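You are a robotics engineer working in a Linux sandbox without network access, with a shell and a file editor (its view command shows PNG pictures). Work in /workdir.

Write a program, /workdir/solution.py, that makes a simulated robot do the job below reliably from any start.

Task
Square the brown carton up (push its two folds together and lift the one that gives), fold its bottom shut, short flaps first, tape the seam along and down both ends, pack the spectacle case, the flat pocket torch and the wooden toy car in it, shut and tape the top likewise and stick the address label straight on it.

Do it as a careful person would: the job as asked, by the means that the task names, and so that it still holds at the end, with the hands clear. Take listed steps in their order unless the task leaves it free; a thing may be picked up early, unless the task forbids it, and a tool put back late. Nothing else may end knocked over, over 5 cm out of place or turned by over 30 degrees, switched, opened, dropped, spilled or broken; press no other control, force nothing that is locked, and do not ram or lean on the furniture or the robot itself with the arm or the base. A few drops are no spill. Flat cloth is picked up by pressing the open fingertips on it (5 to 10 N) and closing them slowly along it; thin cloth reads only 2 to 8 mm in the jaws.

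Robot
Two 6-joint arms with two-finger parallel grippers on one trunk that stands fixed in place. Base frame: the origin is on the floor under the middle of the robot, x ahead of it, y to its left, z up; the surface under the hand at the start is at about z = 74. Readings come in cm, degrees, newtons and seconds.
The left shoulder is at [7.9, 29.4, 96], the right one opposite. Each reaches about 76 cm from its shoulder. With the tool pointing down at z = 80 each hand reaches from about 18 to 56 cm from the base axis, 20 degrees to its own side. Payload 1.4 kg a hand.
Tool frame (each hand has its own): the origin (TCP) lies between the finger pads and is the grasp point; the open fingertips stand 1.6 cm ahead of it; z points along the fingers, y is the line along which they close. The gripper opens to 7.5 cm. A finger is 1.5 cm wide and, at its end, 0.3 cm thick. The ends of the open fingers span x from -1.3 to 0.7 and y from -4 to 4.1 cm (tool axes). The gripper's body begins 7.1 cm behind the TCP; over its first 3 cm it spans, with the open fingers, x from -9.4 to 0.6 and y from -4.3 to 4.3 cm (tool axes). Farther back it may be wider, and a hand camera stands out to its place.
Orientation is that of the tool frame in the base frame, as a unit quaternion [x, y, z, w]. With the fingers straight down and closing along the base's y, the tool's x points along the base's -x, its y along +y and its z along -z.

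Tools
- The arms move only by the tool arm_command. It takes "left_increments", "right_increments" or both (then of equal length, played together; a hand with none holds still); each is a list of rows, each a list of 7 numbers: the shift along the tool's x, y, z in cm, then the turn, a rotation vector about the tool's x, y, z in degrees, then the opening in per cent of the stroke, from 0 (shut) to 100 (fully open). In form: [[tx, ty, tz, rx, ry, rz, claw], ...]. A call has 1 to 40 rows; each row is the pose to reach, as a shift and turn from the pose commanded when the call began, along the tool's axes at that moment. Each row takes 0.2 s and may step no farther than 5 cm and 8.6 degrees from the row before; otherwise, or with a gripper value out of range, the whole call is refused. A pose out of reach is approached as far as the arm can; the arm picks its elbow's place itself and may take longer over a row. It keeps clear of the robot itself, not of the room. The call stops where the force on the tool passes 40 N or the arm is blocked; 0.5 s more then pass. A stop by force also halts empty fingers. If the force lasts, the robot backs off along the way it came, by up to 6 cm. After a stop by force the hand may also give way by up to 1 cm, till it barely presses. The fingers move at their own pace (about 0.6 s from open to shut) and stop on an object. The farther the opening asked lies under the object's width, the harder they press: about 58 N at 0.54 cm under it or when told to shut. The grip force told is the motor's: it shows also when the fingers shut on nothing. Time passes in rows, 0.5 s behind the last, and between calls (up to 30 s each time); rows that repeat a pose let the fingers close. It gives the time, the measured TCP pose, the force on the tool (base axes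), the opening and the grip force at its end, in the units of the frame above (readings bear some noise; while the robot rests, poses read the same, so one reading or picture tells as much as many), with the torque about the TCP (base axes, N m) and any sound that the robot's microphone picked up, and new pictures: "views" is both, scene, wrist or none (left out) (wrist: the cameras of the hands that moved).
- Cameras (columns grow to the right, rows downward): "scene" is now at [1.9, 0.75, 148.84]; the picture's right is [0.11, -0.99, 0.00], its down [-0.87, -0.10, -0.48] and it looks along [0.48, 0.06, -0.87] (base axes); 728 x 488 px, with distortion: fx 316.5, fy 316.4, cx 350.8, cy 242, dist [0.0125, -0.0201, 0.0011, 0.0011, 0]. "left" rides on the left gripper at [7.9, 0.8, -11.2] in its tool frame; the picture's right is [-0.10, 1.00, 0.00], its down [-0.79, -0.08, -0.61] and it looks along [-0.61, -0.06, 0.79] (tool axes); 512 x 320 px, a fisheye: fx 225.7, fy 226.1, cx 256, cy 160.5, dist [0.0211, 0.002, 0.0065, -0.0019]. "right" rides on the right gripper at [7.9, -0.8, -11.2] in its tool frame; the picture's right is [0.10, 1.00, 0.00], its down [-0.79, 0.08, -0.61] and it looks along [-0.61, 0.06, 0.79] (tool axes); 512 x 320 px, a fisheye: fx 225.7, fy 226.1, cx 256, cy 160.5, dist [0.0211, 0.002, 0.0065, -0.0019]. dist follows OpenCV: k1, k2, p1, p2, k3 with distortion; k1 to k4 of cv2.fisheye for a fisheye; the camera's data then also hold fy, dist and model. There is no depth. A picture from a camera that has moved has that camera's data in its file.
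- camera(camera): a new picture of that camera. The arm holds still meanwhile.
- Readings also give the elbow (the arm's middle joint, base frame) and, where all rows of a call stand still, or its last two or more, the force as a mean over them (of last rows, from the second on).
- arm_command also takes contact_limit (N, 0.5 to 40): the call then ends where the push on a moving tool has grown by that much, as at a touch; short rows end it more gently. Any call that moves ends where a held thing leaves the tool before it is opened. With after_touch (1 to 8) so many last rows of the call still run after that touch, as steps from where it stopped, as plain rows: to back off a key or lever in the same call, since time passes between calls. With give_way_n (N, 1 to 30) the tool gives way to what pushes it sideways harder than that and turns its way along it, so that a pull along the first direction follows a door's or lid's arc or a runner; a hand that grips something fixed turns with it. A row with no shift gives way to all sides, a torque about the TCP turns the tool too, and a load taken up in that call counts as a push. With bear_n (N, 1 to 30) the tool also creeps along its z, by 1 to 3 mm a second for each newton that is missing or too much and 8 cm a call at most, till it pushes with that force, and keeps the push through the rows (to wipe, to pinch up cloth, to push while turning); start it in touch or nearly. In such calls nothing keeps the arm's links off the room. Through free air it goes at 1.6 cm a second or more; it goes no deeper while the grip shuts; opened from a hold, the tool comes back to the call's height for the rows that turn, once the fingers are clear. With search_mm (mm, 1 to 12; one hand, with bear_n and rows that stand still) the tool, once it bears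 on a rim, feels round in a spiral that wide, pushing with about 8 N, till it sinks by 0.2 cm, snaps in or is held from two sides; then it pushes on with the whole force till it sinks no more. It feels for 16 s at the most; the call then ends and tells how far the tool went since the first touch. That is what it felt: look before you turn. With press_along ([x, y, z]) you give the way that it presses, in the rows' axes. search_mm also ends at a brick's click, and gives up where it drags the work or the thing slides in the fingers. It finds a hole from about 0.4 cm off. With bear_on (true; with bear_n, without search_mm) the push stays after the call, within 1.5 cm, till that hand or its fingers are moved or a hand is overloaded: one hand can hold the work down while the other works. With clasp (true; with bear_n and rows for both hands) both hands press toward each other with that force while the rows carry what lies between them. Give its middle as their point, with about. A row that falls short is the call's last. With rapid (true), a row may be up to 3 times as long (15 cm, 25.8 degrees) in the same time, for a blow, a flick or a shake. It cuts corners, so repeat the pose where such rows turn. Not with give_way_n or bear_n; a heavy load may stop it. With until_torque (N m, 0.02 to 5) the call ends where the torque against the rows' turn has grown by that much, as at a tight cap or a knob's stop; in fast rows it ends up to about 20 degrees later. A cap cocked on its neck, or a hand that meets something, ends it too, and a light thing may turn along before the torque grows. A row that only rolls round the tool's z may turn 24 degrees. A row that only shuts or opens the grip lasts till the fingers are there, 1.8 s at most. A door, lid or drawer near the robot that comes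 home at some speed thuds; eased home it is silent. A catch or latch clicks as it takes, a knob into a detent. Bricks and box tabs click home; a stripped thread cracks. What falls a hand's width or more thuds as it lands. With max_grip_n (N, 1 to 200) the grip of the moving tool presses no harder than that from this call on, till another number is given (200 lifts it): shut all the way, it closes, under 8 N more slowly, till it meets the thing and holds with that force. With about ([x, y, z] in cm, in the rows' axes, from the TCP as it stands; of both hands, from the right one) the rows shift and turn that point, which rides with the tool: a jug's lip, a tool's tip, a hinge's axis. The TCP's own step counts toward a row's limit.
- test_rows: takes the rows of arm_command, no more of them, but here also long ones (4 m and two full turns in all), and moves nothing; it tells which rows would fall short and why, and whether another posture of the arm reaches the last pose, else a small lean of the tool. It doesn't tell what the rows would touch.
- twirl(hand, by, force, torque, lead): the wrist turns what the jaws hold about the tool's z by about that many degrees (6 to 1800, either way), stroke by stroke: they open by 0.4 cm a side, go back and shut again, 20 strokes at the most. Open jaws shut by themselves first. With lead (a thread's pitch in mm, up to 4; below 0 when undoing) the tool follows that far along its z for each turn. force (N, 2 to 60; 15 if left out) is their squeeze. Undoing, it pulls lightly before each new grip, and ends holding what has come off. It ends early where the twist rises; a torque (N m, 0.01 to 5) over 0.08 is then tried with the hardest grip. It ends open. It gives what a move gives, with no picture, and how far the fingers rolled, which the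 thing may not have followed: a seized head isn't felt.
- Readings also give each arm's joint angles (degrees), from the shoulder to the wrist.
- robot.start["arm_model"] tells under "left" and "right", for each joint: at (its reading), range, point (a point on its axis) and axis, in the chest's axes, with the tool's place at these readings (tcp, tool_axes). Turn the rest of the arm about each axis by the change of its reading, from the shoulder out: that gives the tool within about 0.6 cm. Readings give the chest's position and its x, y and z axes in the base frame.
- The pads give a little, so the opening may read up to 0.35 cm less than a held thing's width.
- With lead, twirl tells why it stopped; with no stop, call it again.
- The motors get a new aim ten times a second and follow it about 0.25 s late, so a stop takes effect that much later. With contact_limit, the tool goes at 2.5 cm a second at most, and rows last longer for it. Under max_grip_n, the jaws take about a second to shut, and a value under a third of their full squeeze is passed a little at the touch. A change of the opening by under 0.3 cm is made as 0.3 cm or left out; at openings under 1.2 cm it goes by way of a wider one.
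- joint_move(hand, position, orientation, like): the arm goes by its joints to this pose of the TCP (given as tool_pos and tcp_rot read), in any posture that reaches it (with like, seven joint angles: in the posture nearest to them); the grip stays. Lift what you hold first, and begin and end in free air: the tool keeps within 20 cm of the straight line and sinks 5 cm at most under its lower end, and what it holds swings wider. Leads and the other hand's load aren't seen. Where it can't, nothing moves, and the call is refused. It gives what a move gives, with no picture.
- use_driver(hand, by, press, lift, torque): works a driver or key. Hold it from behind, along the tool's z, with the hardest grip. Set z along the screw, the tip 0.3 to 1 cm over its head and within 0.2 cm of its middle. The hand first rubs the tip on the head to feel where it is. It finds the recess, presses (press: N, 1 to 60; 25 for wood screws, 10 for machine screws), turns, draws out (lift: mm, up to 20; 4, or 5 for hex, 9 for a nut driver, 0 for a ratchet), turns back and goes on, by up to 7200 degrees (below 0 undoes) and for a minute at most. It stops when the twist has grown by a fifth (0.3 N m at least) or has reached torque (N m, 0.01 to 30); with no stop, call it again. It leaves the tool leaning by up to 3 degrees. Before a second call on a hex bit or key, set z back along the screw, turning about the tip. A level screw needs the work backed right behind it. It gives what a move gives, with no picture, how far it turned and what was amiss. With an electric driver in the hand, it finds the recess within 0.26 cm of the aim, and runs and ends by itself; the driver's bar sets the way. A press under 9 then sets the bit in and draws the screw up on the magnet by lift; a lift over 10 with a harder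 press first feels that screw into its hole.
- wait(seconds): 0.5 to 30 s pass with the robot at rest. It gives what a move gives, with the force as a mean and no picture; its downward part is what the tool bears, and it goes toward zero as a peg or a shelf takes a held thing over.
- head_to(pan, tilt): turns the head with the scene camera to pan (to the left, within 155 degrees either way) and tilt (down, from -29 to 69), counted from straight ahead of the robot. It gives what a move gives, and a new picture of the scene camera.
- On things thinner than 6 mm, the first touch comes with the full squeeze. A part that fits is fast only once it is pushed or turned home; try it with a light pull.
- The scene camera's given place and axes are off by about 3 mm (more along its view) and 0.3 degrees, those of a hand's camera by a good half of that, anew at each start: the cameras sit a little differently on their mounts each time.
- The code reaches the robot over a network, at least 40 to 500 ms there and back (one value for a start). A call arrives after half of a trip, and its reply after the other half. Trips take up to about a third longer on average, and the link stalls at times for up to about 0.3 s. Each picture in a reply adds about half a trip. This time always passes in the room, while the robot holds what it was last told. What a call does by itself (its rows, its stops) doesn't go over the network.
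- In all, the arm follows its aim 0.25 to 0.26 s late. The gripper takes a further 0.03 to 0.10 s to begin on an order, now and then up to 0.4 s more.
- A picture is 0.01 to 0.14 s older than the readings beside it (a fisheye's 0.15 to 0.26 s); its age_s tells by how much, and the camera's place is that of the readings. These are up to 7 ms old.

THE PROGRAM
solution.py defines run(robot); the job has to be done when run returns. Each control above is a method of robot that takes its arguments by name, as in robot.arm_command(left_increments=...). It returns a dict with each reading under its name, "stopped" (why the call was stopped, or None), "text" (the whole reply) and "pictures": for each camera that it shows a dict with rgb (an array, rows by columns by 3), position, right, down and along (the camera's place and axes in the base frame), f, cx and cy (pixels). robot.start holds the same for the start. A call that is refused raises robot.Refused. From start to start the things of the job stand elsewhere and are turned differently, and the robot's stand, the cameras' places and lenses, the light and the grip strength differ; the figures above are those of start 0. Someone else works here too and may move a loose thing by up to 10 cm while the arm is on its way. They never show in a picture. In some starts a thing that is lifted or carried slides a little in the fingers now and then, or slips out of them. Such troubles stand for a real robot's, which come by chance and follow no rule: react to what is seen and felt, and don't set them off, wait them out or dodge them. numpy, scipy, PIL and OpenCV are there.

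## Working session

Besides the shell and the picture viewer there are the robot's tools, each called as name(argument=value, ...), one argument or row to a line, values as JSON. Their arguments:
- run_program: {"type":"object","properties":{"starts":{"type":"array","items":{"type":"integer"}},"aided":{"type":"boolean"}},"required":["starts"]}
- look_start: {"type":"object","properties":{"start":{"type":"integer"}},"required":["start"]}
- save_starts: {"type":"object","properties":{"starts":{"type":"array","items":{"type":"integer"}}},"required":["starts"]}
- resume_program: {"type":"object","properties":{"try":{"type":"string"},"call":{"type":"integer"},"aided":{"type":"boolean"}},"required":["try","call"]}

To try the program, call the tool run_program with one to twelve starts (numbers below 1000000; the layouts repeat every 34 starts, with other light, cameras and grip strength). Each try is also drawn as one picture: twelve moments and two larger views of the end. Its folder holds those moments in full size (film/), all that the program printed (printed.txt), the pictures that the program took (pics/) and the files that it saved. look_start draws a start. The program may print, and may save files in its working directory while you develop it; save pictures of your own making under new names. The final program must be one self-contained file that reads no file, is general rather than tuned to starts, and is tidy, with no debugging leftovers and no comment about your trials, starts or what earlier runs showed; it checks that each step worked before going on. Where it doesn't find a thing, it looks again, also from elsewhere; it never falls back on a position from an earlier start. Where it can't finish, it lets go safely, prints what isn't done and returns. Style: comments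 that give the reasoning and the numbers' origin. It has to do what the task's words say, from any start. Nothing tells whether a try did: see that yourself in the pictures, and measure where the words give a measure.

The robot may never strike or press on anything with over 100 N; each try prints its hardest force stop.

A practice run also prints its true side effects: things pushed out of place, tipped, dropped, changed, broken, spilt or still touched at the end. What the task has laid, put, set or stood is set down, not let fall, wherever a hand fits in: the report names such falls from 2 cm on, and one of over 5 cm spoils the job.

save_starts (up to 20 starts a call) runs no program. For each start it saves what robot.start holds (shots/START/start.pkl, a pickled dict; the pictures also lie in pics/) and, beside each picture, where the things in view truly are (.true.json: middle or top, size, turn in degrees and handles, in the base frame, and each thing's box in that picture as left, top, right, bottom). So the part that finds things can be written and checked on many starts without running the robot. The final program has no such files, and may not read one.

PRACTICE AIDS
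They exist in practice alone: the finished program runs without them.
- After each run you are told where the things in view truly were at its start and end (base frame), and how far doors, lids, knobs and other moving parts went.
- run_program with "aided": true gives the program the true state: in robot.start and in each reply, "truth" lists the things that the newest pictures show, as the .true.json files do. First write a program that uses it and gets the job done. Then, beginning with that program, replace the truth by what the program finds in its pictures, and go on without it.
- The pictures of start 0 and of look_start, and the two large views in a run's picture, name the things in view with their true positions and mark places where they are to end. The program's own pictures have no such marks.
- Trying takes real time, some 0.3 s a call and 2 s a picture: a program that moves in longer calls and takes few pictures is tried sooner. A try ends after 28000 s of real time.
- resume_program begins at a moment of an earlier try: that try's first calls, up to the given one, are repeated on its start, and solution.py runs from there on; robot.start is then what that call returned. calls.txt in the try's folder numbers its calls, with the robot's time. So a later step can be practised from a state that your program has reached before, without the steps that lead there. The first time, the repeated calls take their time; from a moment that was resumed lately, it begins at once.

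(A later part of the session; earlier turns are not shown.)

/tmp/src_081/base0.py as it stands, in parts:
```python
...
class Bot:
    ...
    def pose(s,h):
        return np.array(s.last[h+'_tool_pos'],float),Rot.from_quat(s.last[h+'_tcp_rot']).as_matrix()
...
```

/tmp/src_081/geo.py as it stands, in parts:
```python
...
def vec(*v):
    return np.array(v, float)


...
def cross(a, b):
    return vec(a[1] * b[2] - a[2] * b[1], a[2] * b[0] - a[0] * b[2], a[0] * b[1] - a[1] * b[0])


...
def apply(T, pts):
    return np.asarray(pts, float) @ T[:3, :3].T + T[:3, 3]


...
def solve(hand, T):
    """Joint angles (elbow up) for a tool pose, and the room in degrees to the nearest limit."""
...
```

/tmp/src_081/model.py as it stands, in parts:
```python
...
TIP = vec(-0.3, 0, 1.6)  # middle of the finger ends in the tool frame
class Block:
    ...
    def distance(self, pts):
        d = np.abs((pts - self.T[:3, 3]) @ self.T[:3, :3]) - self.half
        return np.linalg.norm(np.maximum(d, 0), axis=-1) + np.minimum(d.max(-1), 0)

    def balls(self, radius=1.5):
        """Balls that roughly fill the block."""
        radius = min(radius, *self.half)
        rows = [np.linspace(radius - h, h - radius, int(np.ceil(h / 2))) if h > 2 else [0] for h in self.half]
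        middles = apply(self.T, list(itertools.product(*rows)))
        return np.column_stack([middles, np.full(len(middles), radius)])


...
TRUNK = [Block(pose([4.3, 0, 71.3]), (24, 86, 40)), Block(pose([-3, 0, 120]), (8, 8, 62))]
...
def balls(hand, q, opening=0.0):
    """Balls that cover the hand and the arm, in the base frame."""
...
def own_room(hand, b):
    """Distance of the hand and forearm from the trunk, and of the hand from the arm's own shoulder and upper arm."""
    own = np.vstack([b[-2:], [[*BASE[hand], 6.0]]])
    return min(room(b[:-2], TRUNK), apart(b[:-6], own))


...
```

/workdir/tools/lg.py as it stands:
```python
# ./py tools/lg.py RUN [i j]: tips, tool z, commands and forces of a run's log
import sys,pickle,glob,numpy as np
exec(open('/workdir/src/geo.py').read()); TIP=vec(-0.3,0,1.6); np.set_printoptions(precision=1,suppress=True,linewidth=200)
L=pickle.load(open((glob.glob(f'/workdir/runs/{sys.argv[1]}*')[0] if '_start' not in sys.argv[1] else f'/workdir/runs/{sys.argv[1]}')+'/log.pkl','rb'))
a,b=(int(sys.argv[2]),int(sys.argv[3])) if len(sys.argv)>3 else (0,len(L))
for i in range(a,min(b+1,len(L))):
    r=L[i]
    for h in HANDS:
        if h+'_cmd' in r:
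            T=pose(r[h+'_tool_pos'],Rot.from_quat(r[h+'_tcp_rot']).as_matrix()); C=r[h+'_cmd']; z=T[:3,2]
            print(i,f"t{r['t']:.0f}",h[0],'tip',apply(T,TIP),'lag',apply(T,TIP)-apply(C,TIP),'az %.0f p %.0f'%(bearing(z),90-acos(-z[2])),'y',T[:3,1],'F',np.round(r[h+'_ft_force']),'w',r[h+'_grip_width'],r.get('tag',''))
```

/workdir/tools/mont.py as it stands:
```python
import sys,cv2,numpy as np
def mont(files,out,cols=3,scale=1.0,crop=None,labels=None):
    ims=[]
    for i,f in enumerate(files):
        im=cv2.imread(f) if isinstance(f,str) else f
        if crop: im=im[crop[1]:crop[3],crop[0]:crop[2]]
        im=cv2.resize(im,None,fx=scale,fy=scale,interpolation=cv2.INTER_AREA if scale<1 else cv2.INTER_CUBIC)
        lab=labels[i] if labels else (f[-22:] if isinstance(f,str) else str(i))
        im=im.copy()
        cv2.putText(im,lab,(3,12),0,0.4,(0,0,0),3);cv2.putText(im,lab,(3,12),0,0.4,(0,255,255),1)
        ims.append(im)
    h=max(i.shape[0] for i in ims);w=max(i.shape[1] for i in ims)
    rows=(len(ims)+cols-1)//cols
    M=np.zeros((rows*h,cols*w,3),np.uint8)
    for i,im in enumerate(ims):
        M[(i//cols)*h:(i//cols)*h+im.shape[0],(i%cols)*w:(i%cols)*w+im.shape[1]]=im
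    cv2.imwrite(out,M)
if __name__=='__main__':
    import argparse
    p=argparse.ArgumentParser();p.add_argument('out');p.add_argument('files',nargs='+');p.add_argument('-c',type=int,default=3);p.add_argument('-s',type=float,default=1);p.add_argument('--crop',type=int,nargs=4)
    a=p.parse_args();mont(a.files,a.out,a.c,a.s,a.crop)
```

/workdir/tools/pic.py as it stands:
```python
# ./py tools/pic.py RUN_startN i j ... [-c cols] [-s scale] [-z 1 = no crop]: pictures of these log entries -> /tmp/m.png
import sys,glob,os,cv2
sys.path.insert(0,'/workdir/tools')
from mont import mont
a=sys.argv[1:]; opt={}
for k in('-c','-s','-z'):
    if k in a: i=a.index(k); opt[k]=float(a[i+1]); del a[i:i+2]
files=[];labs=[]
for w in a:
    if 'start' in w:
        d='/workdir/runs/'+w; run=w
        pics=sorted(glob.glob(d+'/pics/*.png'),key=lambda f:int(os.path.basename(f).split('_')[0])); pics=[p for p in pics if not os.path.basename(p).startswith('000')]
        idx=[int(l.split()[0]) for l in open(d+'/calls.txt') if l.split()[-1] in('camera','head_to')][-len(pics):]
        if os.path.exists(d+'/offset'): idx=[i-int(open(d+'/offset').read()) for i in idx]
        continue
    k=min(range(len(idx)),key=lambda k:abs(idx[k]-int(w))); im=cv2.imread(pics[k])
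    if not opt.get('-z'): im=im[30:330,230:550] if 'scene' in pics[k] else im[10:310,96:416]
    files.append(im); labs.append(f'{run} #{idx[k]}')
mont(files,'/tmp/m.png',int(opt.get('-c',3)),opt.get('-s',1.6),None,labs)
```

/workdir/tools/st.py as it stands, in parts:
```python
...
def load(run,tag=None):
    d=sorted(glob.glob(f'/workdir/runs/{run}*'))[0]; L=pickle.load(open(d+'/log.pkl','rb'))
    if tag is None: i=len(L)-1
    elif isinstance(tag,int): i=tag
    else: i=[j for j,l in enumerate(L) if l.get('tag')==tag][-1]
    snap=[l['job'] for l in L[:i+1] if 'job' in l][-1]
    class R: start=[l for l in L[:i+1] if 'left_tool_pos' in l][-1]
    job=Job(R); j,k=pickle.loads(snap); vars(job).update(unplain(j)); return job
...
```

```bash
cd /workdir; sed -n 1,82p src/model.py; grep -h -o "the [a-z]* [a-z ]* leant on something, up to [0-9]* N" runs/079*/printed.txt runs/080*/printed.txt runs/081*/printed.txt | sort | uniq -c; ./py - <<'E'
import pickle,glob,numpy as np,re
exec(open('/workdir/tools/st.py').read())
for f in sorted(glob.glob('/workdir/runs/0[78]*_start*/log.pkl')):
    if f.split('/')[3][:3] not in('079','080','081'): continue
    L=pickle.load(open(f,'rb'))
    for i,r in enumerate(L):
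        t=r.get('text','')
        for w in('forearm leant',"would meet the robot"):
            if w in t:
                h='left' if 'left forearm' in t or 'left hand out' in t else 'right'
                T=pose(r[h+'_tool_pos'],Rot.from_quat(r[h+'_tcp_rot']).as_matrix()); q=solve(h,T)[0]; b=balls(h,q,r[h+'_grip_width'])
                d=np.array([k.distance(b[:,:3])-b[:,3] for k in TRUNK]); k,j=np.unravel_index(d.argmin(),d.shape)
                print(f.split('/')[3],i,w[:8],h[0],'own %.1f'%own_room(h,b),'blk',k,'ball',j,b[j].round(1),q.round())
E
```

```text
# ---------------------------------------------------------------- shapes
TABLE = 74.0
TIP = vec(-0.3, 0, 1.6)  # middle of the finger ends in the tool frame


class Block:
    """A box in the room: the pose of its middle and its half sizes."""

    def __init__(self, T, size):
        self.T, self.half = T, np.asarray(size, float) / 2

    def distance(self, pts):
        d = np.abs((pts - self.T[:3, 3]) @ self.T[:3, :3]) - self.half
        return np.linalg.norm(np.maximum(d, 0), axis=-1) + np.minimum(d.max(-1), 0)

    def balls(self, radius=1.5):
        """Balls that roughly fill the block."""
        radius = min(radius, *self.half)
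        rows = [np.linspace(radius - h, h - radius, int(np.ceil(h / 2))) if h > 2 else [0] for h in self.half]
        middles = apply(self.T, list(itertools.product(*rows)))
        return np.column_stack([middles, np.full(len(middles), radius)])


def filled(blocks):
    return np.vstack([block.balls() for block in blocks])


# The stand with the plate that carries the arms, and the mast of the head. They are measured in the scene picture;
# the robot keeps another 1.8 cm round the stand.
TRUNK = [Block(pose([4.3, 0, 71.3]), (24, 86, 40)), Block(pose([-3, 0, 120]), (8, 8, 62))]

# Balls (x, y, z, radius) that cover a finger, with y counted from its pad, and the rest of a hand.
FINGER = np.array([[0.3, 0.15, 1.35, 0.25], [-1, 0.15, 1.35, 0.25], [0.1, 0.5, -1.5, 0.5], [-3.1, 0.5, -1.5, 0.5],
                   [-1.5, 0.5, -1.5, 0.5], *([x, 0.7, -3.1, 0.7] for x in (-0.1, -1.9, -3.7, -5.5)),
                   *([x, 1.0, -4.8, 1.0] for x in (-0.3, -2.3, -4.4, -6.4)), [-8.4, 1.0, -5.2, 1.0]])
FINGER_ENDS = [i + first for first in (0, len(FINGER)) for i in range(3)]
PALM = np.array([[x, y, -8.3, 1.4] for x in (-0.6, -4.4, -8.2) for y in (-3.1, 0, 3.1)]
                + [[-4.4, 0, -12.5, 3.6], [-4.4, 0, -16.6, 4.0], [3, 0, -11.8, 1.0], [8.2, 0, -11.8, 2.4]])


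def balls(hand, q, opening=0.0):
    """Balls that cover the hand and the arm, in the base frame."""
    T, joints = chain(hand, q)
    finger = FINGER + vec(0, opening / 2, 0, 0)
    local = np.vstack([finger, finger * vec(1, -1, 1, 1), PALM])
    shoulder, elbow, wrist = joints[:3]
    motor = joints[3] + 7 * rot(Z, q[0]) @ rot(Y, sum(q[1:4])) @ Z
    arm = [[*motor, 3.3], [*wrist, 4.5], [*elbow, 5.5]] + [[*(elbow + (wrist - elbow) * t), 4.5] for t in (0.25, 0.5, 0.75)]
    arm += [[*(shoulder + (elbow - shoulder) * t), 4.0] for t in (0.5, 0.75)]
    return np.vstack([np.column_stack([apply(T, local[:, :3]), local[:, 3]]), arm])


def room(b, blocks):
    """Least distance between balls and blocks."""
    return min([(k.distance(b[:, :3]) - b[:, 3]).min() for k in blocks], default=99.0)


def apart(a, b):
    """Least distance between two sets of balls."""
    return (np.linalg.norm(a[:, None, :3] - b[None, :, :3], axis=-1) - a[:, None, 3] - b[None, :, 3]).min()


def between(a, b):
    """Room between two arms, less what the robot itself keeps: 1.5 cm, and 4.8 round an elbow and a square forearm.

    The last 49 balls are the arm's own; any before them cover what it holds, of which the robot knows nothing.
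    """
    kept = np.full((len(a), len(b)), 1.5)
    kept[-6:-2, -49:] = kept[-49:, -6:-2] = 4.8
    return (np.linalg.norm(a[:, None, :3] - b[None, :, :3], axis=-1) - a[:, None, 3] - b[None, :, 3] - kept).min()


def own_room(hand, b):
    """Distance of the hand and forearm from the trunk, and of the hand from the arm's own shoulder and upper arm."""
    own = np.vstack([b[-2:], [[*BASE[hand], 6.0]]])
    return min(room(b[:-2], TRUNK), apart(b[:-6], own))


# The carton's inner sizes, the length of its flaps and the card's thickness. The creases of the
# short flaps lie one card lower than those of the long ones, which are to lie on top.
      1 the com the left forearm leant on something, up to 12 N
      1 the com the right forearm leant on something, up to 21 N
      1 the comm the left forearm leant on something, up to 20 N
      1 the left forearm leant on something, up to 14 N
      1 the left forearm leant on something, up to 17 N
      1 the left forearm leant on something, up to 19 N
      1 the left forearm leant on something, up to 24 N
      1 the left forearm leant on something, up to 5 N
      2 the left wrist leant on something, up to 6 N
      3 the right forearm leant on something, up to 10 N
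      4 the right forearm leant on something, up to 11 N
      3 the right forearm leant on something, up to 12 N
      4 the right forearm leant on something, up to 13 N
      2 the right forearm leant on something, up to 14 N
      3 the right forearm leant on something, up to 15 N
      3 the right forearm leant on something, up to 16 N
      3 the right forearm leant on something, up to 17 N
      3 the right forearm leant on something, up to 18 N
      1 the right forearm leant on something, up to 19 N
      2 the right forearm leant on something, up to 20 N
      2 the right forearm leant on something, up to 21 N
      1 the right forearm leant on something, up to 4 N
      2 the right forearm leant on something, up to 5 N
      5 the right forearm leant on something, up to 6 N
      6 the right forearm leant on something, up to 7 N
      3 the right forearm leant on something, up to 8 N
      5 the right forearm leant on something, up to 9 N
079_start13 334 forearm  r own 18.9 blk 0 ball 47 [ 17.2 -29.5 105.4   4. ] [ 3. 44.  1. 48. -3. 60.]
079_start2 305 would me r own -2.6 blk 1 ball 38 [  2.4   2.8 113.1   4. ] [ 96.   1.  25.  10. -63. -18.]
079_start2 306 would me r own -2.6 blk 1 ball 38 [  2.4   2.8 113.1   4. ] [ 96.   1.  25.  10. -63. -18.]
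079_start2 307 would me r own -2.6 blk 1 ball 38 [  2.4   2.8 113.1   4. ] [ 96.   1.  25.  10. -63. -18.]
079_start2 308 would me r own -2.6 blk 1 ball 38 [  2.4   2.8 113.1   4. ] [ 96.   1.  25.  10. -63. -18.]
079_start2 309 would me r own -2.6 blk 1 ball 38 [  2.4   2.8 113.1   4. ] [ 96.   1.  25.  10. -63. -18.]
079_start2 310 would me r own -2.6 blk 1 ball 38 [  2.4   2.8 113.1   4. ] [ 96.   1.  25.  10. -64. -18.]
079_start2 311 would me r own -2.6 blk 1 ball 38 [  2.4   2.8 113.1   4. ] [ 96.   1.  24.  11. -63. -18.]
079_start2 312 would me r own -2.6 blk 1 ball 38 [  2.4   2.8 113.1   4. ] [ 96.   1.  24.  11. -63. -18.]
079_start2 313 would me r own -2.6 blk 1 ball 38 [  2.4   2.8 113.1   4. ] [ 96.   1.  24.  11. -63. -18.]
079_start2 314 would me r own -2.6 blk 1 ball 38 [  2.4   2.8 113.1   4. ] [ 96.   1.  24.  11. -63. -18.]
079_start2 315 would me r own -2.7 blk 1 ball 38 [  2.3   2.8 113.    4. ] [ 96.   0.  25.  10. -63. -18.]
079_start20 400 forearm  r own 19.2 blk 0 ball 47 [ 17.2 -29.5 105.5   4. ] [ 2. 44. -1. 49. -3. 59.]
079_start20 401 forearm  r own 19.2 blk 0 ball 47 [ 17.2 -29.5 105.5   4. ] [ 2. 44. -1. 47. -3. 59.]
079_start20 402 forearm  r own 19.2 blk 0 ball 47 [ 17.2 -29.5 105.4   4. ] [ 2. 45. -1. 46. -3. 59.]
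079_start20 403 forearm  r own 19.2 blk 0 ball 47 [ 17.3 -29.5 105.4   4. ] [ 2. 45. -1. 46. -3. 59.]
079_start20 404 forearm  r own 19.2 blk 0 ball 47 [ 17.3 -29.5 105.4   4. ] [ 2. 45. -1. 46. -3. 59.]
079_start20 405 forearm  r own 19.2 blk 0 ball 47 [ 17.3 -29.5 105.3   4. ] [ 2. 45. -1. 44. -3. 59.]
079_start20 406 forearm  r own 19.9 blk 0 ball 47 [ 14.5 -29.3 107.5   4. ] [  4.  30. -21.  76.   3.  61.]
079_start20 472 forearm  r own 18.6 blk 0 ball 47 [ 16.9 -29.9 105.7   4. ] [ 1. 42.  4. 32.  8. 57.]
079_start20 473 forearm  r own 18.6 blk 0 ball 47 [ 16.9 -29.9 105.7   4. ] [ 1. 43.  4. 31.  8. 57.]
079_start20 474 forearm  r own 18.6 blk 0 ball 47 [ 17.  -29.8 105.6   4. ] [ 1. 43.  4. 30.  8. 57.]
079_start20 475 forearm  r own 18.6 blk 0 ball 47 [ 17.  -29.8 105.6   4. ] [ 1. 43.  4. 29.  8. 57.]
079_start20 476 forearm  r own 18.6 blk 0 ball 47 [ 17.1 -29.8 105.6   4. ] [ 1. 43.  5. 28.  8. 57.]
079_start20 477 forearm  r own 18.6 blk 0 ball 47 [ 17.1 -29.8 105.6   4. ] [ 1. 44.  5. 27.  8. 57.]
079_start20 478 forearm  r own 18.6 blk 0 ball 47 [ 17.1 -29.8 105.5   4. ] [ 1. 44.  5. 27.  8. 57.]
079_start20 479 forearm  r own 18.9 blk 0 ball 47 [ 14.2 -29.7 107.6   4. ] [  2.  28. -19.  76.   3.  57.]
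079_start7 435 forearm  r own 19.1 blk 0 ball 47 [ 17.2 -29.6 105.5   4. ] [ 2. 44. -1. 49. -3. 59.]
079_start7 436 forearm  r own 19.1 blk 0 ball 47 [ 17.2 -29.6 105.5   4. ] [ 2. 44. -1. 48. -3. 59.]
079_start7 437 forearm  r own 19.1 blk 0 ball 47 [ 17.2 -29.6 105.5   4. ] [ 2. 44. -1. 48. -3. 59.]
079_start7 438 forearm  r own 19.1 blk 0 ball 47 [ 17.2 -29.6 105.4   4. ] [ 2. 44. -0. 46. -3. 59.]
079_start7 439 forearm  r own 19.1 blk 0 ball 47 [ 17.3 -29.6 105.4   4. ] [ 2. 45. -0. 45. -3. 59.]
079_start7 440 forearm  r own 19.1 blk 0 ball 47 [ 17.3 -29.6 105.4   4. ] [ 2. 45. -1. 45. -3. 59.]
079_start7 441 forearm  r own 19.1 blk 0 ball 47 [ 17.3 -29.6 105.4   4. ] [ 2. 45. -0. 44. -2. 59.]
079_start7 442 forearm  r own 19.1 blk 0 ball 47 [ 17.3 -29.6 105.3   4. ] [ 2. 45. -0. 43. -2. 58.]
079_start7 443 forearm  r own 19.9 blk 0 ball 47 [ 14.4 -29.3 107.5   4. ] [  4.  29. -20.  76.   3.  61.]
079_start7 726 forearm  l own 10.7 blk 0 ball 47 [17.5 20.8 99.5  4. ] [-38.  75. -21. -53.  66.  88.]
080_start1 340 forearm  r own 19.2 blk 0 ball 47 [ 17.2 -29.6 105.4   4. ] [ 2. 44. -1. 49. -3. 58.]
080_start1 341 forearm  r own 19.2 blk 0 ball 47 [ 17.3 -29.6 105.4   4. ] [ 2. 45. -1. 48. -3. 58.]
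080_start1 342 forearm  r own 19.2 blk 0 ball 47 [ 17.3 -29.6 105.3   4. ] [ 2. 45. -1. 47. -3. 58.]
080_start1 343 forearm  r own 19.2 blk 0 ball 47 [ 17.3 -29.6 105.3   4. ] [ 2. 45. -1. 47. -3. 58.]
080_start1 344 forearm  r own 19.2 blk 0 ball 47 [ 17.4 -29.6 105.3   4. ] [ 2. 45. -1. 46. -3. 58.]
080_start1 345 forearm  r own 19.2 blk 0 ball 47 [ 17.4 -29.6 105.3   4. ] [ 2. 45. -1. 45. -3. 58.]
080_start1 346 forearm  r own 19.2 blk 0 ball 47 [ 17.3 -29.7 105.4   4. ] [ 2. 45. -2. 48. -3. 58.]
080_start10 333 forearm  r own 19.0 blk 0 ball 47 [ 17.1 -29.7 105.6   4. ] [ 2. 43.  0. 49. -3. 59.]
080_start10 334 forearm  r own 19.0 blk 0 ball 47 [ 17.1 -29.7 105.6   4. ] [ 2. 44.  0. 47. -3. 59.]
080_start10 335 forearm  r own 19.0 blk 0 ball 47 [ 17.1 -29.7 105.5   4. ] [ 2. 44.  0. 46. -3. 59.]
080_start10 336 forearm  r own 19.0 blk 0 ball 47 [ 17.2 -29.7 105.5   4. ] [ 2. 44.  0. 45. -3. 59.]
080_start10 337 forearm  r own 19.0 blk 0 ball 47 [ 17.2 -29.7 105.5   4. ] [ 2. 44.  1. 45. -2. 59.]
080_start10 338 forearm  r own 19.0 blk 0 ball 47 [ 17.2 -29.7 105.4   4. ] [ 2. 44.  0. 45. -2. 59.]
080_start10 339 forearm  r own 19.9 blk 0 ball 47 [ 14.4 -29.4 107.5   4. ] [  4.  29. -20.  76.   3.  61.]
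080_start10 408 forearm  r own 18.6 blk 0 ball 47 [ 17.2 -29.6 105.4   4. ] [ 2. 44.  4. 29.  7. 59.]
080_start10 409 forearm  r own 18.6 blk 0 ball 47 [ 17.3 -29.6 105.4   4. ] [ 2. 45.  4. 29.  7. 59.]
080_start10 410 forearm  r own 18.6 blk 0 ball 47 [ 17.2 -29.6 105.5   4. ] [ 2. 44.  4. 29.  7. 59.]
080_start18 336 forearm  r own 19.6 blk 0 ball 47 [ 17.7 -29.5 105.    4. ] [ 2. 47. -6. 51. -3. 59.]
080_start18 337 forearm  r own 19.6 blk 0 ball 47 [ 17.7 -29.5 104.9   4. ] [ 2. 47. -5. 50. -3. 58.]
080_start18 338 forearm  r own 19.6 blk 0 ball 47 [ 17.7 -29.5 104.9   4. ] [ 2. 47. -5. 49. -3. 58.]
080_start18 339 forearm  r own 19.6 blk 0 ball 47 [ 17.7 -29.5 104.9   4. ] [ 2. 47. -5. 49. -3. 58.]
080_start18 340 forearm  r own 19.5 blk 0 ball 47 [ 17.7 -29.5 104.9   4. ] [ 2. 48. -5. 48. -2. 58.]
080_start18 341 forearm  r own 20.0 blk 0 ball 47 [ 15.2 -29.2 107.1   4. ] [  5.  33. -26.  78.   3.  61.]
080_start19 286 would me r own 0.1 blk 0 ball 40 [ 18.8 -38.3  82.2   2.4] [-46.  14.  66. -25.  24.   7.]
080_start19 580 forearm  r own 18.7 blk 0 ball 47 [ 16.8 -29.9 105.9   4. ] [ 1. 42.  4. 47. -3. 54.]
080_start19 581 forearm  r own 18.7 blk 0 ball 47 [ 16.8 -29.9 105.8   4. ] [ 1. 42.  4. 46. -3. 54.]
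080_start19 582 forearm  r own 18.7 blk 0 ball 47 [ 16.9 -29.9 105.8   4. ] [ 1. 42.  4. 45. -3. 54.]
080_start19 583 forearm  r own 18.7 blk 0 ball 47 [ 16.9 -29.9 105.7   4. ] [ 1. 42.  4. 44. -3. 54.]
080_start19 584 forearm  r own 18.7 blk 0 ball 47 [ 16.9 -29.9 105.7   4. ] [ 1. 43.  4. 43. -3. 54.]
080_start19 585 forearm  r own 18.7 blk 0 ball 47 [ 16.9 -29.9 105.7   4. ] [ 1. 43.  4. 43. -3. 54.]
080_start19 586 forearm  r own 18.6 blk 0 ball 47 [ 17.  -29.9 105.7   4. ] [ 1. 43.  4. 41. -3. 54.]
080_start19 587 forearm  r own 18.6 blk 0 ball 47 [ 13.7 -29.6 107.9   4. ] [  3.  26. -16.  75.   3.  56.]
081_start39 343 forearm  l own 0.6 blk 0 ball 46 [21.2 -2.7 92.8  4.5] [-65.  62.   7. -68.   8.  85.]
081_start39 345 forearm  l own 3.3 blk 0 ball 46 [24.1 -2.4 91.7  4.5] [-61.  65.   2. -65.   2.  85.]
081_start39 348 forearm  l own 0.7 blk 0 ball 46 [21.5 -2.5 92.1  4.5] [-65.  63.   7. -68.   7.  85.]
081_start39 350 forearm  l own 0.3 blk 0 ball 46 [19.9  0.9 94.5  4.5] [-64.  55.  22. -75.   8.  85.]
081_start39 350 would me l own 0.3 blk 0 ball 46 [19.9  0.9 94.5  4.5] [-64.  55.  22. -75.   8.  85.]
081_start39 351 forearm  l own 0.3 blk 0 ball 46 [19.9  0.9 94.5  4.5] [-64.  55.  22. -75.   8.  85.]
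081_start39 351 would me l own 0.3 blk 0 ball 46 [19.9  0.9 94.5  4.5] [-64.  55.  22. -75.   8.  85.]
081_start39 352 forearm  l own 0.3 blk 0 ball 46 [19.9  0.9 94.5  4.5] [-64.  55.  22. -75.   8.  85.]
081_start39 352 would me l own 0.3 blk 0 ball 46 [19.9  0.9 94.5  4.5] [-64.  55.  22. -75.   8.  85.]
081_start39 353 forearm  l own 0.3 blk 0 ball 46 [19.9  0.9 94.5  4.5] [-64.  55.  22. -75.   8.  85.]
081_start39 353 would me l own 0.3 blk 0 ball 46 [19.9  0.9 94.5  4.5] [-64.  55.  22. -75.   8.  85.]
081_start39 354 forearm  l own 7.4 blk 0 ball 47 [  6.1  30.7 109.1   4. ] [81. -6.  4. 80.  1.  0.]
081_start39 357 forearm  l own 0.3 blk 0 ball 46 [19.9 -1.6 94.5  4.5] [-66.  57.  13. -65.   9.  80.]
081_start39 358 forearm  l own -2.2 blk 0 ball 42 [18.6 -0.1 91.1  4.5] [-67.  48.  30. -71.   9.  80.]
081_start43 26 would me l own -0.5 blk 0 ball 40 [18.2  1.8 86.7  2.4] [-48.  15.  54. -26.  10. -59.]
081_start43 100 would me l own -0.3 blk 0 ball 40 [18.4 -2.9 86.3  2.4] [-54.  21.  42. -15.  18. -62.]
```

```bash
cd /workdir; cut -c1-160 runs/081_start43/printed.txt | head -40 | grep -v "^#"; ./py tools/pic.py 081_start43 3 25 55 98 104 143 -c 3 -s 1.3
```

```text
== survey #3 t9 cpu1
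  plan -0.5 reach the carton's folds ((20, 40, 0, 0), (28, 0, 0, 0)) l own@1=0.4 r own@5=2.1
   seen [ 35.1 -20.9  75.1] -88 5 moved [ 0.3 -3.1] err [-0.2 -0.2 -0. ] 0 true shear [2.0] tilt 0
== moved tape gun #45 t124 cpu55
  plan -0.4 reach the carton's folds ((20, 40, 0, 0), (28, 0, 0, 0)) l own@1=0.5 r tape gun@1=1.9
   seen [ 35.3 -23.6  75.1] -88 5 moved [ 0.1 -3.3] err [-0.2 -0.2 -0. ] -1 true shear [2.0] tilt 0
  plan -0.3 reach the carton's folds ((20, 40, 0, 0), (28, 0, 0, 0)) l own@0=0.6 r tape gun@1=0.8
   seen [ 34.2 -21.9  75.3] -92 7 moved [-1.1  1.2] err [ 0.8  0.1 -3.5] -3 true shear [2.0] tilt 9
== moved spectacle case #121 t293 cpu113
== moved flat pocket torch #136 t320 cpu113
  plan -0.1 move the wooden toy car () left [25. 12.]
Trouble: cannot find the wooden toy car
   at #143  ['form_carton:2857', 'square_up:1707', 'make_room:1442', 'move_good:1361', 'take_good:1311', 'take:1240', 'search:1131']
   seen [42.4 -2.4 77.3] -107 22 moved [-0.4  0.1] err [ 1.1 -0.1 -4.8] -6 true shear [] tilt 11
Trouble: cannot find the wooden toy car
   at #148  ['take_stock:2897', 'search:1131']
   seen [42.4 -2.4 77.2] -107 21 moved [ 0. -0.] err [ 1.1 -0.1 -4.8] -6 true shear [] tilt 11
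Trouble: cannot find the wooden toy car
   at #153  ['take_stock:2897', 'search:1131']
== moved tape gun #167 t374 cpu117
== return_gun #168 t374 cpu117
Not done: square the carton up; fold the bottom shut; tape the bottom; turn the carton over; pack the goods; fold the top shut; tape the top; stick the label on
== done #168 t374 cpu117
                                                                                                                                                                
```

View /tmp/m.png

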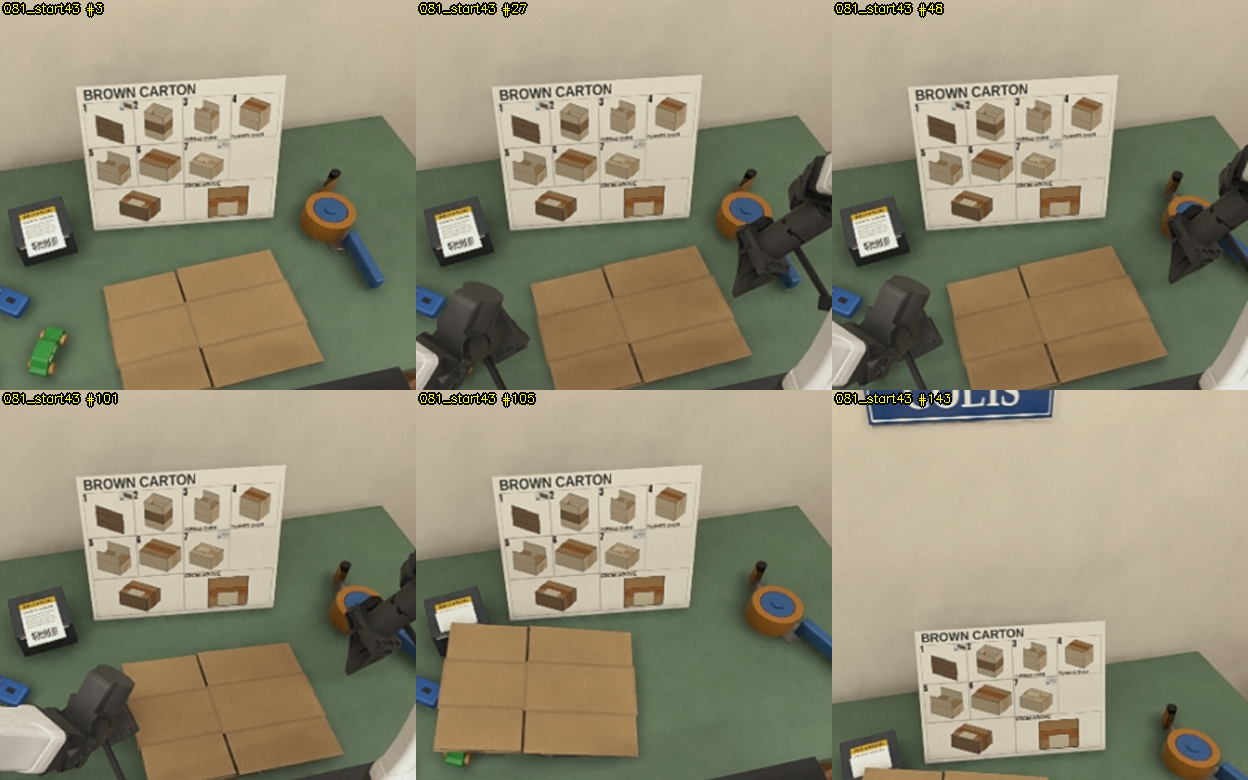

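```bash
cd /workdir; (./py tools/lg.py 081_start43 4 26; ./py tools/lg.py 081_start43 76 103) | sed 's/ y \[.*\] F/ F/; s/ w 0.0//; s/tip //; s/ t[0-9]* / /' | awk '{k=$1; $1=""; a[k]=a[k] " |" $0; if(!(k in o)){o[k]=++n; ks[n]=k}} END{for(i=1;i<=n;i++) print ks[i] a[ks[i]]}' | cut -c1-170
```

```text
4 | l [34. 3.5 79.8] lag [-0. 0.2 -0.4] az -27 p 46 F [0. 0. 1.]
5 | r [ 35.6 -40.2 80.3] lag [-0.1 0. 0.1] az 92 p 62 F [ 0. -1. 1.]
7 | l [33.8 3.1 76.2] lag [-0.2 0.1 0. ] az -28 p 46 F [-0. 1. 0.] | r [ 35.7 -40.3 75.8] lag [-0.1 -0. 0.1] az 92 p 62 F [ 1. -0. 1.]
8 | l [33.9 3.1 75.9] lag [-0.2 0.1 0. ] az -27 p 46 F [0. 0. 1.] | r [ 35.6 -40.4 75.4] lag [-0.2 -0.1 0. ] az 92 p 62 F [0. 0. 0.]
9 | l [33.9 3.2 75.8] lag [-0.1 0.1 0.2] az -27 p 46 F [-3. 4. 9.] | r [ 35.8 -40.3 75.1] lag [ 0. -0. 0.] az 92 p 62 F [ 0. -0. 1.]
10 | r [ 35.8 -40.4 74.8] lag [ 0. -0.1 0. ] az 92 p 62 F [-1. 1. 1.]
11 | r [ 35.8 -40.4 74.7] lag [ 0. -0.1 0.2] az 92 p 62 F [ 1. -1. 4.]
12 | r [ 35.8 -40.3 74.6] lag [ 0. -0. 0.4] az 92 p 62 F [ 1. -1. 8.]
13 | l [34. 3.1 76.4] lag [-0.1 0.1 -0.2] az -28 p 46 F [ 0. -0. -2.] | r [ 35.7 -40.3 75.2] lag [-0.1 0. -0. ] az 92 p 62 F [ 2. -2. -1.]
14 | l [34.1 2.6 76.6] lag [ 0.1 -0.1 0.2] az -28 p 46 F [-1. 1. 0.] | r [ 35.8 -39.8 75.9] lag [ 0.1 -0.1 -0.1] az 92 p 62 F [ 1. -1. -1.]
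15 | l [33.9 2.4 76.1] lag [-0.1 0. 0. ] az -28 p 46 F [-1. 1. 0.] | r [ 35.6 -39.4 75.8] lag [-0.1 -0.1 -0.1] az 92 p 62 F [ 0. -1. -0.]
16 | l [34.1 1.9 76.2] lag [ 0. -0. 0.1] az -28 p 46 F [-1. 1. 0.] | r [ 35.7 -39. 75.8] lag [ 0. -0. -0.1] az 92 p 62 F [ 2. -1. -1.]
17 | l [34.2 1.5 76.2] lag [ 0.1 -0. 0.2] az -28 p 46 F [-0. 1. 1.] | r [ 35.6 -38.5 75.8] lag [-0. -0. 0.] az 92 p 62 F [ 1. -1. -0.]
18 | l [34.2 1. 76.2] lag [ 0.1 -0.1 0.2] az -28 p 46 F [0. 0. 0.] | r [ 35.5 -38.1 75.7] lag [-0.1 -0. -0.1] az 93 p 62 F [ 2. -1. -2.]
19 | l [34.1 0.5 76.1] lag [ 0. -0.1 0.2] az -28 p 46 F [-0. 2. 0.] | r [ 35.5 -37.6 75.7] lag [-0.1 -0. -0.1] az 93 p 62 F [ 2. -1. -1.]
20 | l [34.1 0. 76.1] lag [ 0. -0.1 0.2] az -28 p 46 F [-0. 0. 1.] | r [ 35.5 -37.3 75.7] lag [-0. -0.2 -0.2] az 92 p 62 F [ 1. -1. 0.]
21 | l [34.2 -0.4 76.1] lag [ 0. -0.1 0.2] az -28 p 46 F [-1. 2. 1.] | r [ 35.5 -36.8 75.8] lag [-0.1 -0.1 -0.1] az 93 p 62 F [ 2. -1. -0.]
22 | l [34.2 -0.6 76.1] lag [0.1 0.1 0.1] az -27 p 46 F [-2. 3. 5.] | r [ 35.5 -36.4 75.7] lag [-0. -0.2 -0.1] az 92 p 62 F [ 2. -2. 1.]
23 | l [34.3 -0.7 76.1] lag [0.1 0.5 0.1] az -26 p 46 F [-4. 6. 8.] | r [ 35.9 -36.4 75.5] lag [ 0.4 -0.6 -0.4] az 91 p 64 F [ 1. -3. -1.]
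24 | l [34.4 -0.9 76. ] lag [0.2 0.7 0. ] az -25 p 46 F [-5. 8. 11.] | r [ 36. -36.5 75.5] lag [ 0.5 -1.1 -0.5] az 90 p 65 F [ 1. -5. -2.]
25 | l [34.4 -3.7 77.8] lag [-0.1 0.2 -0.2] az -34 p 42 F [ 0. -0. -2.] | r [ 34.9 -34.4 77.3] lag [-0. -0.1 -0.1] az 93 p 56 F [-1. 0. 1.]
26 | l [33.2 -0.7 81.9] lag [ 0.9 0.2 -3.1] az -35 p 41 F [ 1. -2. -1.] | r [ 33.5 -37.2 82.4] lag [ 0.6 0.1 -2. ] az 92 p 56 F [ 2. 0. -1.]
77 | l [34.2 -2. 75.9] lag [-0. -0.3 0.2] az -26 p 46 F [-4. 4. 10.] | r [ 36.4 -45.6 75.8] lag [ 0.1 -0.2 0.2] az 94 p 62 F [-1. 1. 0.]
78 | l [34.2 -1.9 75.8] lag [-0. -0.2 0.4] az -26 p 46 F [-8. 9. 20.] | r [ 36.3 -45.6 75.5] lag [ 0. -0.2 0.2] az 94 p 62 F [-2. 1. 0.]
79 | r [ 36.4 -45.7 75.2] lag [ 0.1 -0.2 0.2] az 94 p 62 F [ 0. -0. 2.]
80 | r [ 36.4 -45.6 74.9] lag [ 0. -0.2 0.1] az 94 p 62 F [-0. -0. 0.]
81 | r [ 36.4 -45.6 74.8] lag [ 0. -0.1 0.3] az 94 p 62 F [-1. 0. 5.]
82 | r [ 36.4 -45.6 74.7] lag [ 0.1 -0.1 0.6] az 94 p 62 F [-0. -0. 8.]
83 | l [34.3 -1.9 76.3] lag [ 0. -0.2 -0.1] az -26 p 46 F [-1. 0. -1.] | r [ 36.4 -45.5 75. ] lag [ 0.1 -0.1 -0.1] az 94 p 62 F [ 1. -0. -1.]
84 | l [34.4 -3. 76.7] lag [ 0.2 -0.4 0.2] az -27 p 46 F [ 0. 1. -0.] | r [ 36.6 -45.2 75.9] lag [ 0.1 -0.1 -0.1] az 93 p 62 F [ 2. -1. -1.]
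85 | l [34.3 -3.3 76.2] lag [ 0. -0.3 0.2] az -27 p 46 F [-0. 1. 0.] | r [ 36.4 -44.8 75.7] lag [-0. -0.1 -0.1] az 94 p 62 F [ 2. -2. -1.]
86 | l [34.4 -3.8 76.2] lag [ 0.1 -0.3 0.2] az -27 p 46 F [-0. 2. 1.] | r [ 36.4 -44.6 75.7] lag [-0. -0.3 -0.1] az 94 p 62 F [ 0. -1. -1.]
87 | l [34.5 -4.2 76.2] lag [ 0.2 -0.3 0.3] az -27 p 46 F [-1. 1. 2.] | r [ 36.3 -44. 75.7] lag [-0. -0.2 -0.1] az 94 p 62 F [ 2. -2. -1.]
88 | l [34.4 -4.7 76.1] lag [ 0.1 -0.3 0.2] az -27 p 46 F [-1. 1. 0.] | r [ 36.3 -43.6 75.7] lag [-0. -0.3 -0.1] az 94 p 62 F [ 1. -2. -1.]
89 | l [34.4 -5.1 76.2] lag [ 0.1 -0.4 0.3] az -27 p 46 F [-1. 2. 1.] | r [ 36.3 -43.2 75.8] lag [-0.1 -0.3 0. ] az 94 p 62 F [ 2. -1. 0.]
90 | l [34.5 -5.5 76.1] lag [ 0.1 -0.3 0.2] az -27 p 46 F [-1. 2. 1.] | r [ 36.3 -42.7 75.8] lag [-0. -0.2 0.1] az 94 p 62 F [ 0. -1. -1.]
91 | l [34.6 -5.9 76.1] lag [ 0.2 -0.2 0.2] az -27 p 46 F [-1. 2. 1.] | r [ 36.2 -42.2 75.6] lag [-0.1 -0.1 0. ] az 94 p 62 F [ 2. -1. -1.]
92 | l [34.5 -6.3 76.1] lag [ 0. -0.2 0.2] az -26 p 46 F [-0. 2. 0.] | r [ 36.3 -41.8 75.6] lag [ 0.1 -0.2 -0.1] az 94 p 62 F [ 2. -1. -1.]
93 | l [34.5 -6.3 76. ] lag [0.1 0.2 0.1] az -25 p 46 F [-3. 6. 8.] | r [ 36.6 -41.7 75.6] lag [ 0.4 -0.6 -0.1] az 92 p 63 F [ 2. -3. -2.]
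94 | l [34.5 -6.4 75.9] lag [-0. 0.6 -0.1] az -24 p 47 F [-5. 8. 10.] | r [ 36.6 -41.6 75.5] lag [ 0.4 -1. -0.3] az 92 p 64 F [ 2. -4. -1.]
95 | l [34.6 -6.7 76.3] lag [-0.2 3.4 -2.5] az -26 p 46 F [ 0. 8. -2.] | r [ 36.4 -41.5 76. ] lag [ 1. -2.7 -1.3] az 93 p 62 F [-0. -7. 1.]
96 | l [34.6 -7. 76.4] lag [-0.1 5.8 -4.7] az -27 p 46 F [-2. 16. 0.] | r [ 36.3 -41.4 75.9] lag [ 1.5 -4.7 -2.6] az 93 p 62 F [ 1. -16. 1.]
97 | l [34.7 -7.2 76.5] lag [ 0.1 8.1 -7.1] az -28 p 45 F [-3. 25. 0.] | r [ 36.2 -41.1 75.8] lag [ 1.8 -6.4 -4.2] az 93 p 61 F [ 2. -24. 0.]
98 | l [34.8 -7.6 76.7] lag [ 0.5 9.5 -9.1] az -28 p 45 F [-2. 29. 1.] | r [ 36.4 -41.1 76. ] lag [ 2.2 -7.9 -5.6] az 92 p 61 F [ -0. -25. 1.]
99 | l [34.7 -6.7 76.1] lag [-0. 7.4 -5.4] az -25 p 46 F [-1. 2. 1.] | r [ 37. -42.6 75.5] lag [ 2.2 -7.1 -7.2] az 91 p 65 F [ 1. -0. 1.]
100 | l [33.4 -4.4 81.3] lag [ 0.9 -0.8 -1.9] az -28 p 45 F [ 1. -1. -1.] | r [ 35.4 -44.3 81.1] lag [ 0.4 1.3 -1.5] az 92 p 61 F [ 0. 1. -1.]
102 | l [ 8.9 54.3 102.5] lag [-0.5 -0.1 0.1] az 84 p 80 F [ 1. 1. -0.]
103 | r [ 9.7 -54. 100.8] lag [ 0.3 0.4 -1.6] az -88 p 84 F [ 0. -0. -1.]
```

```bash
cd /workdir; ./py - <<'E'
import pickle,glob,numpy as np
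exec(open('/workdir/tools/st.py').read())
L=pickle.load(open('/workdir/runs/081_start43/log.pkl','rb'))
for i in (8,9,22,23,24,77,78,93,94,95,97,98,99):
    r=L[i]; T=pose(r['left_tool_pos'],Rot.from_quat(r['left_tcp_rot']).as_matrix()); F=vec(*r['left_ft_force']); M=vec(*r['left_wrist_torque'])*100
    q=solve('left',T)[0]; b=balls('left',q)
    print(i,F,'M',M,'arm',cross(F,M)/(F@F),'cam',b[40,:3]-T[:3,3],'dq',solve('left',r['left_cmd'])[0]-q)
print('felt: torque lever at table contact')
for f in sorted(glob.glob('/workdir/runs/0[78]*_start*/log.pkl')):
    if f.split('/')[3][:3] not in('079','080','081'): continue
    L=pickle.load(open(f,'rb'))
    for i,r in enumerate(L):
        if r.get('tag')=='square_up': break
        if 'left_cmd' in r and r['left_grip_width']<.1 and r['left_ft_force'][2]>5 and r['left_tool_pos'][2]<78:
            T=pose(r['left_tool_pos'],Rot.from_quat(r['left_tcp_rot']).as_matrix()); F=vec(*r['left_ft_force']); M=vec(*r['left_wrist_torque'])*100
            b=balls('left',solve('left',T)[0]); z=apply(T,TIP)[2]
            if b[40,2]-z<7: print(f.split('/')[3][2:],'%.1f cam %.1f lever %.0f'%(z-74,b[40,2]-2.4-z,np.linalg.norm(M)/np.linalg.norm(F)),end=' | ')
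            break
E
```

```text
8 [0.2 0.5 0.7] M [1. 4. 2.] arm [-2.3  0.4  0.4] cam [-13.7   0.9   4.4] dq [ 0.1  0.5  0.1 -1.3  0.  -0.1]
9 [-3.   4.4  9.1] M [ 8.  6. -1.] arm [-0.5  0.6 -0.5] cam [-13.7   0.9   4.4] dq [-0.1  0.9  0.  -1.4  0.2 -0.1]
22 [-2.3  3.   4.6] M [1. 5. 0.] arm [-0.6  0.1 -0.4] cam [-13.7   0.9   4.3] dq [-0.3  0.3 -0.2  0.   0.2 -0.2]
23 [-3.9  6.   8.3] M [ 1.  1. -4.] arm [-0.3 -0.1 -0.1] cam [-13.7   0.8   4.1] dq [-0.2  0.5 -0.6  0.1 -0.6 -0.7]
24 [-4.6  7.5 10.6] M [ 3.  5. -5.] arm [-0.5  0.  -0.2] cam [-13.8   0.6   4.1] dq [-0.1  0.6 -0.4 -0.7 -1.6 -0.9]
77 [-4.5  4.  10.3] M [ 7. 10.  0.] arm [-0.7  0.5 -0.5] cam [-13.7   0.7   4.2] dq [ 0.4  0.2  0.6 -0.9 -0.2  0.1]
78 [-8.   8.9 19.5] M [13. 18. -2.] arm [-0.7  0.5 -0.5] cam [-13.7   0.6   4.2] dq [ 0.3  0.7  0.4 -1.1 -0.3  0.1]
93 [-2.8  6.4  7.9] M [ 5.  2. -1.] arm [-0.2  0.3 -0.3] cam [-13.7   0.6   4.3] dq [ 0.   0.3  0.4 -1.4 -0.6 -0.4]
94 [-5.4  8.   9.9] M [7. 4. 1.] arm [-0.2  0.4 -0.4] cam [-13.7   0.5   4.3] dq [ 0.1  0.3  0.4 -2.4 -1.2 -0.7]
95 [ 0.2  7.6 -1.8] M [17. -3.  8.] arm [ 0.9 -0.5 -2.1] cam [-13.7   0.7   4.3] dq [-0.4 -0.5  0.3 -7.6 -4.3 -2.2]
97 [-3.2 24.8  0.3] M [33.  0.  7.] arm [ 0.3  0.1 -1.3] cam [-13.7   0.9   4.1] dq [ -1.   -0.6  -1.  -17.8 -11.1  -5.6]
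98 [-2.2 28.7  0.7] M [36.  0. 11.] arm [ 0.4  0.1 -1.2] cam [-13.7   1.    4.1] dq [ -1.2  -0.6  -1.1 -22.2 -13.7  -7. ]
99 [-0.6  1.5  1.1] M [-13.  -1.   2.] arm [ 1.1 -3.4  5.3] cam [-13.7   0.6   4.2] dq [ -0.5   0.6   0.3 -18.7 -10.8  -5. ]
felt: torque lever at table contact
9_start0 1.0 cam 2.5 lever 0 | 9_start11 0.9 cam 2.4 lever 1 | 9_start2 1.8 cam 3.1 lever 0 | 9_start3 -0.0 cam 2.8 lever 1 | 9_start6 0.9 cam 2.9 lever 2 | 0_start1 0.5 cam 2.7 lever 1 | 0_start10 0.8 cam 2.8 lever 1 | 0_start15 0.2 cam 2.4 lever 1 | 0_start16 0.5 cam 2.4 lever 1 | 0_start19 0.3 cam 2.8 lever 1 | 0_start4 1.4 cam 2.9 lever 1 | 1_start43 1.8 cam 3.0 lever 1 | 1_start56 1.5 cam 2.9 lever 1 | 1_start57 1.3 cam 2.9 lever 2 | 1_start60 0.6 cam 2.4 lever 1 | 1_start61 0.4 cam 2.5 lever 1 | 1_start62 1.0 cam 2.4 lever 1 | 1_start63 0.4 cam 2.4 lever 1 | 
```

```bash
cd /workdir; ./py tools/pic.py 081_start46 3 33 -c 2 -s 0.9 -z 1; sed -n '/^def carton_way/,/^def steer/p' src/steps3.py | head -130
```

```text
def carton_way(job, start, skip=()):
    """Poses of the carton from lying to standing on the bench, on the way that keeps farthest from other things."""
    goal = at_bench(job, start, start.shear)
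    yaw = wrap(bearing(goal.seam) - bearing(start.seam))
    upright = pose(start.middle, goal.moved(yaw=-yaw).T[:3, :3])

    def way(lift, late_shift, late_turn):
        found = []
        for t in np.linspace(0, 1, 9):
            carton = start.but(T=blend(start.T, upright, min(1, 1.15 * t)))
            carton = carton.moved((goal.middle - start.middle) * t ** late_shift, yaw * t ** late_turn)
            found.append(carton.resting(lift * min(1, 5 * t, 4 * (1 - t))))
        return found

    best = (-99, None)
    for choice in itertools.product((3, 5.5), (0.6, 1, 2), (0.6, 1, 2)):
        cartons = way(*choice)
        free = room(np.vstack([filled(c.blocks()) for c in cartons[1:-1]]), job.others("carton", *skip) + TRUNK)
        best = max(best, (free, cartons), key=lambda entry: entry[0])
        if free > 1.5:
            break
    return best[1]


def stand_plan(job, cartons, skip=()):
    """The flap bends outward as far as the hand must point down to take it, and keeps a third of that bend. For packing,
    that is room for the wrist.

    The lower finger keeps a centimetre more from the short flap beside it: rising under that, it would shear the tube flat.
    """
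    start = cartons[0]

    def way(bend, along, slant, reach):
        grip = pinch(along, slant, -1, reach)
        held = [c.hinge(1, -bend * max(0.35, 1 - i / 3)) @ grip for i, c in enumerate(cartons)]
        level = pose((start.hinge(1, 0) @ grip)[:3, 3], held[0][:3, :3])
        return [shifted(level, (10.8 - reach) * start.axis), level, held[0]] + held

    beside = [Block(start.hinge(2) @ pose(FLAP / 2 * Z), (WIDTH, CARD + 2, FLAP + 2))]
    work = [start.blocks() + beside] * 2 + [start.blocks(held=1) + beside] * 2 + [c.blocks(held=1) for c in cartons[1:]]
    return job.choose("left", way, [range(5, 36, 10), range(1, 8), range(-75, -29, 5), (6.2, 7)], work=work,
                      opening=[OPEN, OPEN, 4] + [1] * len(cartons), skip=["carton", *skip], enough=2.0,
                      cost=lambda bend, along, slant, reach: 0.02 * (bend if start.lower else 25 - min(bend, 25))
                      + 0.08 * max(0, bend - 25) + 0.03 * along + reach - 6.2)


@again_if_missed
def stand_up(job):
    """Takes the lying carton by its upper long flap and stands it on the bench. The left hand keeps hold."""
    if job.carton.axis[2] > 0.5:
        return
    cartons = carton_way(job, job.carton)
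    plan = feasible(stand_plan(job, cartons), "stand the carton up")
    grasp_flap(job, "left", OPEN, plan.way[:3], 6 * (job.carton.lower is not None))
    try:
        job.move("left", *plan.way[4:], step=1.5, turn=4, hold=1)
    except Stopped:
        # It has come to lie or to stand somewhere on its way.
        job.blocks["carton"] += cartons[-1].hull()
        job.jaws("left", 3.5)
        job.back_off("left")
        job.park(*HANDS)
        if not any(job.see_carton(c, 15) for c in (cartons[0], cartons[-1], cartons[-1].moved(yaw=-25), cartons[0].moved(yaw=25))):
            raise Failed("lost sight of the carton")
        raise Missed("the carton slips out of the fingers")
    # If the pinch is nearer to the flap's edge than meant, the hand now bears on the carton.
    job.move("left", shifted(job.aim["left"], max(0, (job.at("left") - job.aim["left"])[2, 3]) * Z))
    job.put_carton(cartons[-1].folded(1, -0.35 * plan.choice[0]))


LONG_FLAP = {"left": 1, "right": 3}  # the far one and the near one
SPREAD = -38  # a long flap that is bent out so far springs back to about -17 degrees


def off_flap(job, hand, k):
    """Opens a pinch and leaves over the flap's edge."""
    job.jaws(hand, 3.5)
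    job.move(hand, shifted(job.aim[hand], 5.5 * job.carton.hinge(k)[:3, 2]))


@again_if_missed
def take_long_flap(job, hand, cartons):
    """A hand takes its long flap from above, on its own half, with a grip that it can keep through these poses of the
    carton. If the other hand holds its flap, it is taken to go along."""
    k, mate, cartons = LONG_FLAP[hand], other(hand), [job.carton] * 2 + cartons
    mates = job.pinching(mate) and job.shapes(mate, holding(job, mate, cartons))

    def way(*choice):
        held = [c.hinge(k) @ pinch(*choice) for c in cartons]
        return [shifted(held[0], 5 * Z)] + held[1:]

    plan = feasible(job.choose(hand, way, [(4, 6, 8), range(-75, 46, 15), (1, -1)], skip=["carton"], enough=2.0, mates=mates,
                               opening=[OPEN] * 2 + [2] * (len(cartons) - 2), work=[c.blocks() for c in cartons],
                               cost=lambda along, slant, flip: 0.1 * (8 - along) + 0.01 * abs(slant + 15)), "take a long flap")
    grasp_flap(job, hand, OPEN, plan.way[:2])


def holding(job, hand, cartons, k=None):
    """The poses of a hand that keeps its pinch on a long flap through these poses of the carton."""
    k = k or LONG_FLAP[hand]
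    return [carton.hinge(k) @ inv(job.carton.hinge(k)) @ job.aim[hand] for carton in cartons]


def take_both_flaps(job, cartons):
    """The left hand keeps the pinch that it has, if that will do."""
    if job.pinching("left") and job.rate("left", holding(job, "left", cartons), 1, ["carton"]) < 0:
        take_long_flap(job, "right", cartons[:0])
        off_flap(job, "left", 1)
    for hand in HANDS:
        if not job.pinching(hand):
            take_long_flap(job, hand, cartons)


def lead_by_flaps(job, cartons, **options):
    job.glide(**{hand: holding(job, hand, cartons) for hand in HANDS}, step=1, **options)
    job.put_carton(cartons[-1])


def off_both_flaps(job):
    for hand, k in LONG_FLAP.items():
        off_flap(job, hand, k)
    job.park("left")


def steer(job, hand):
```

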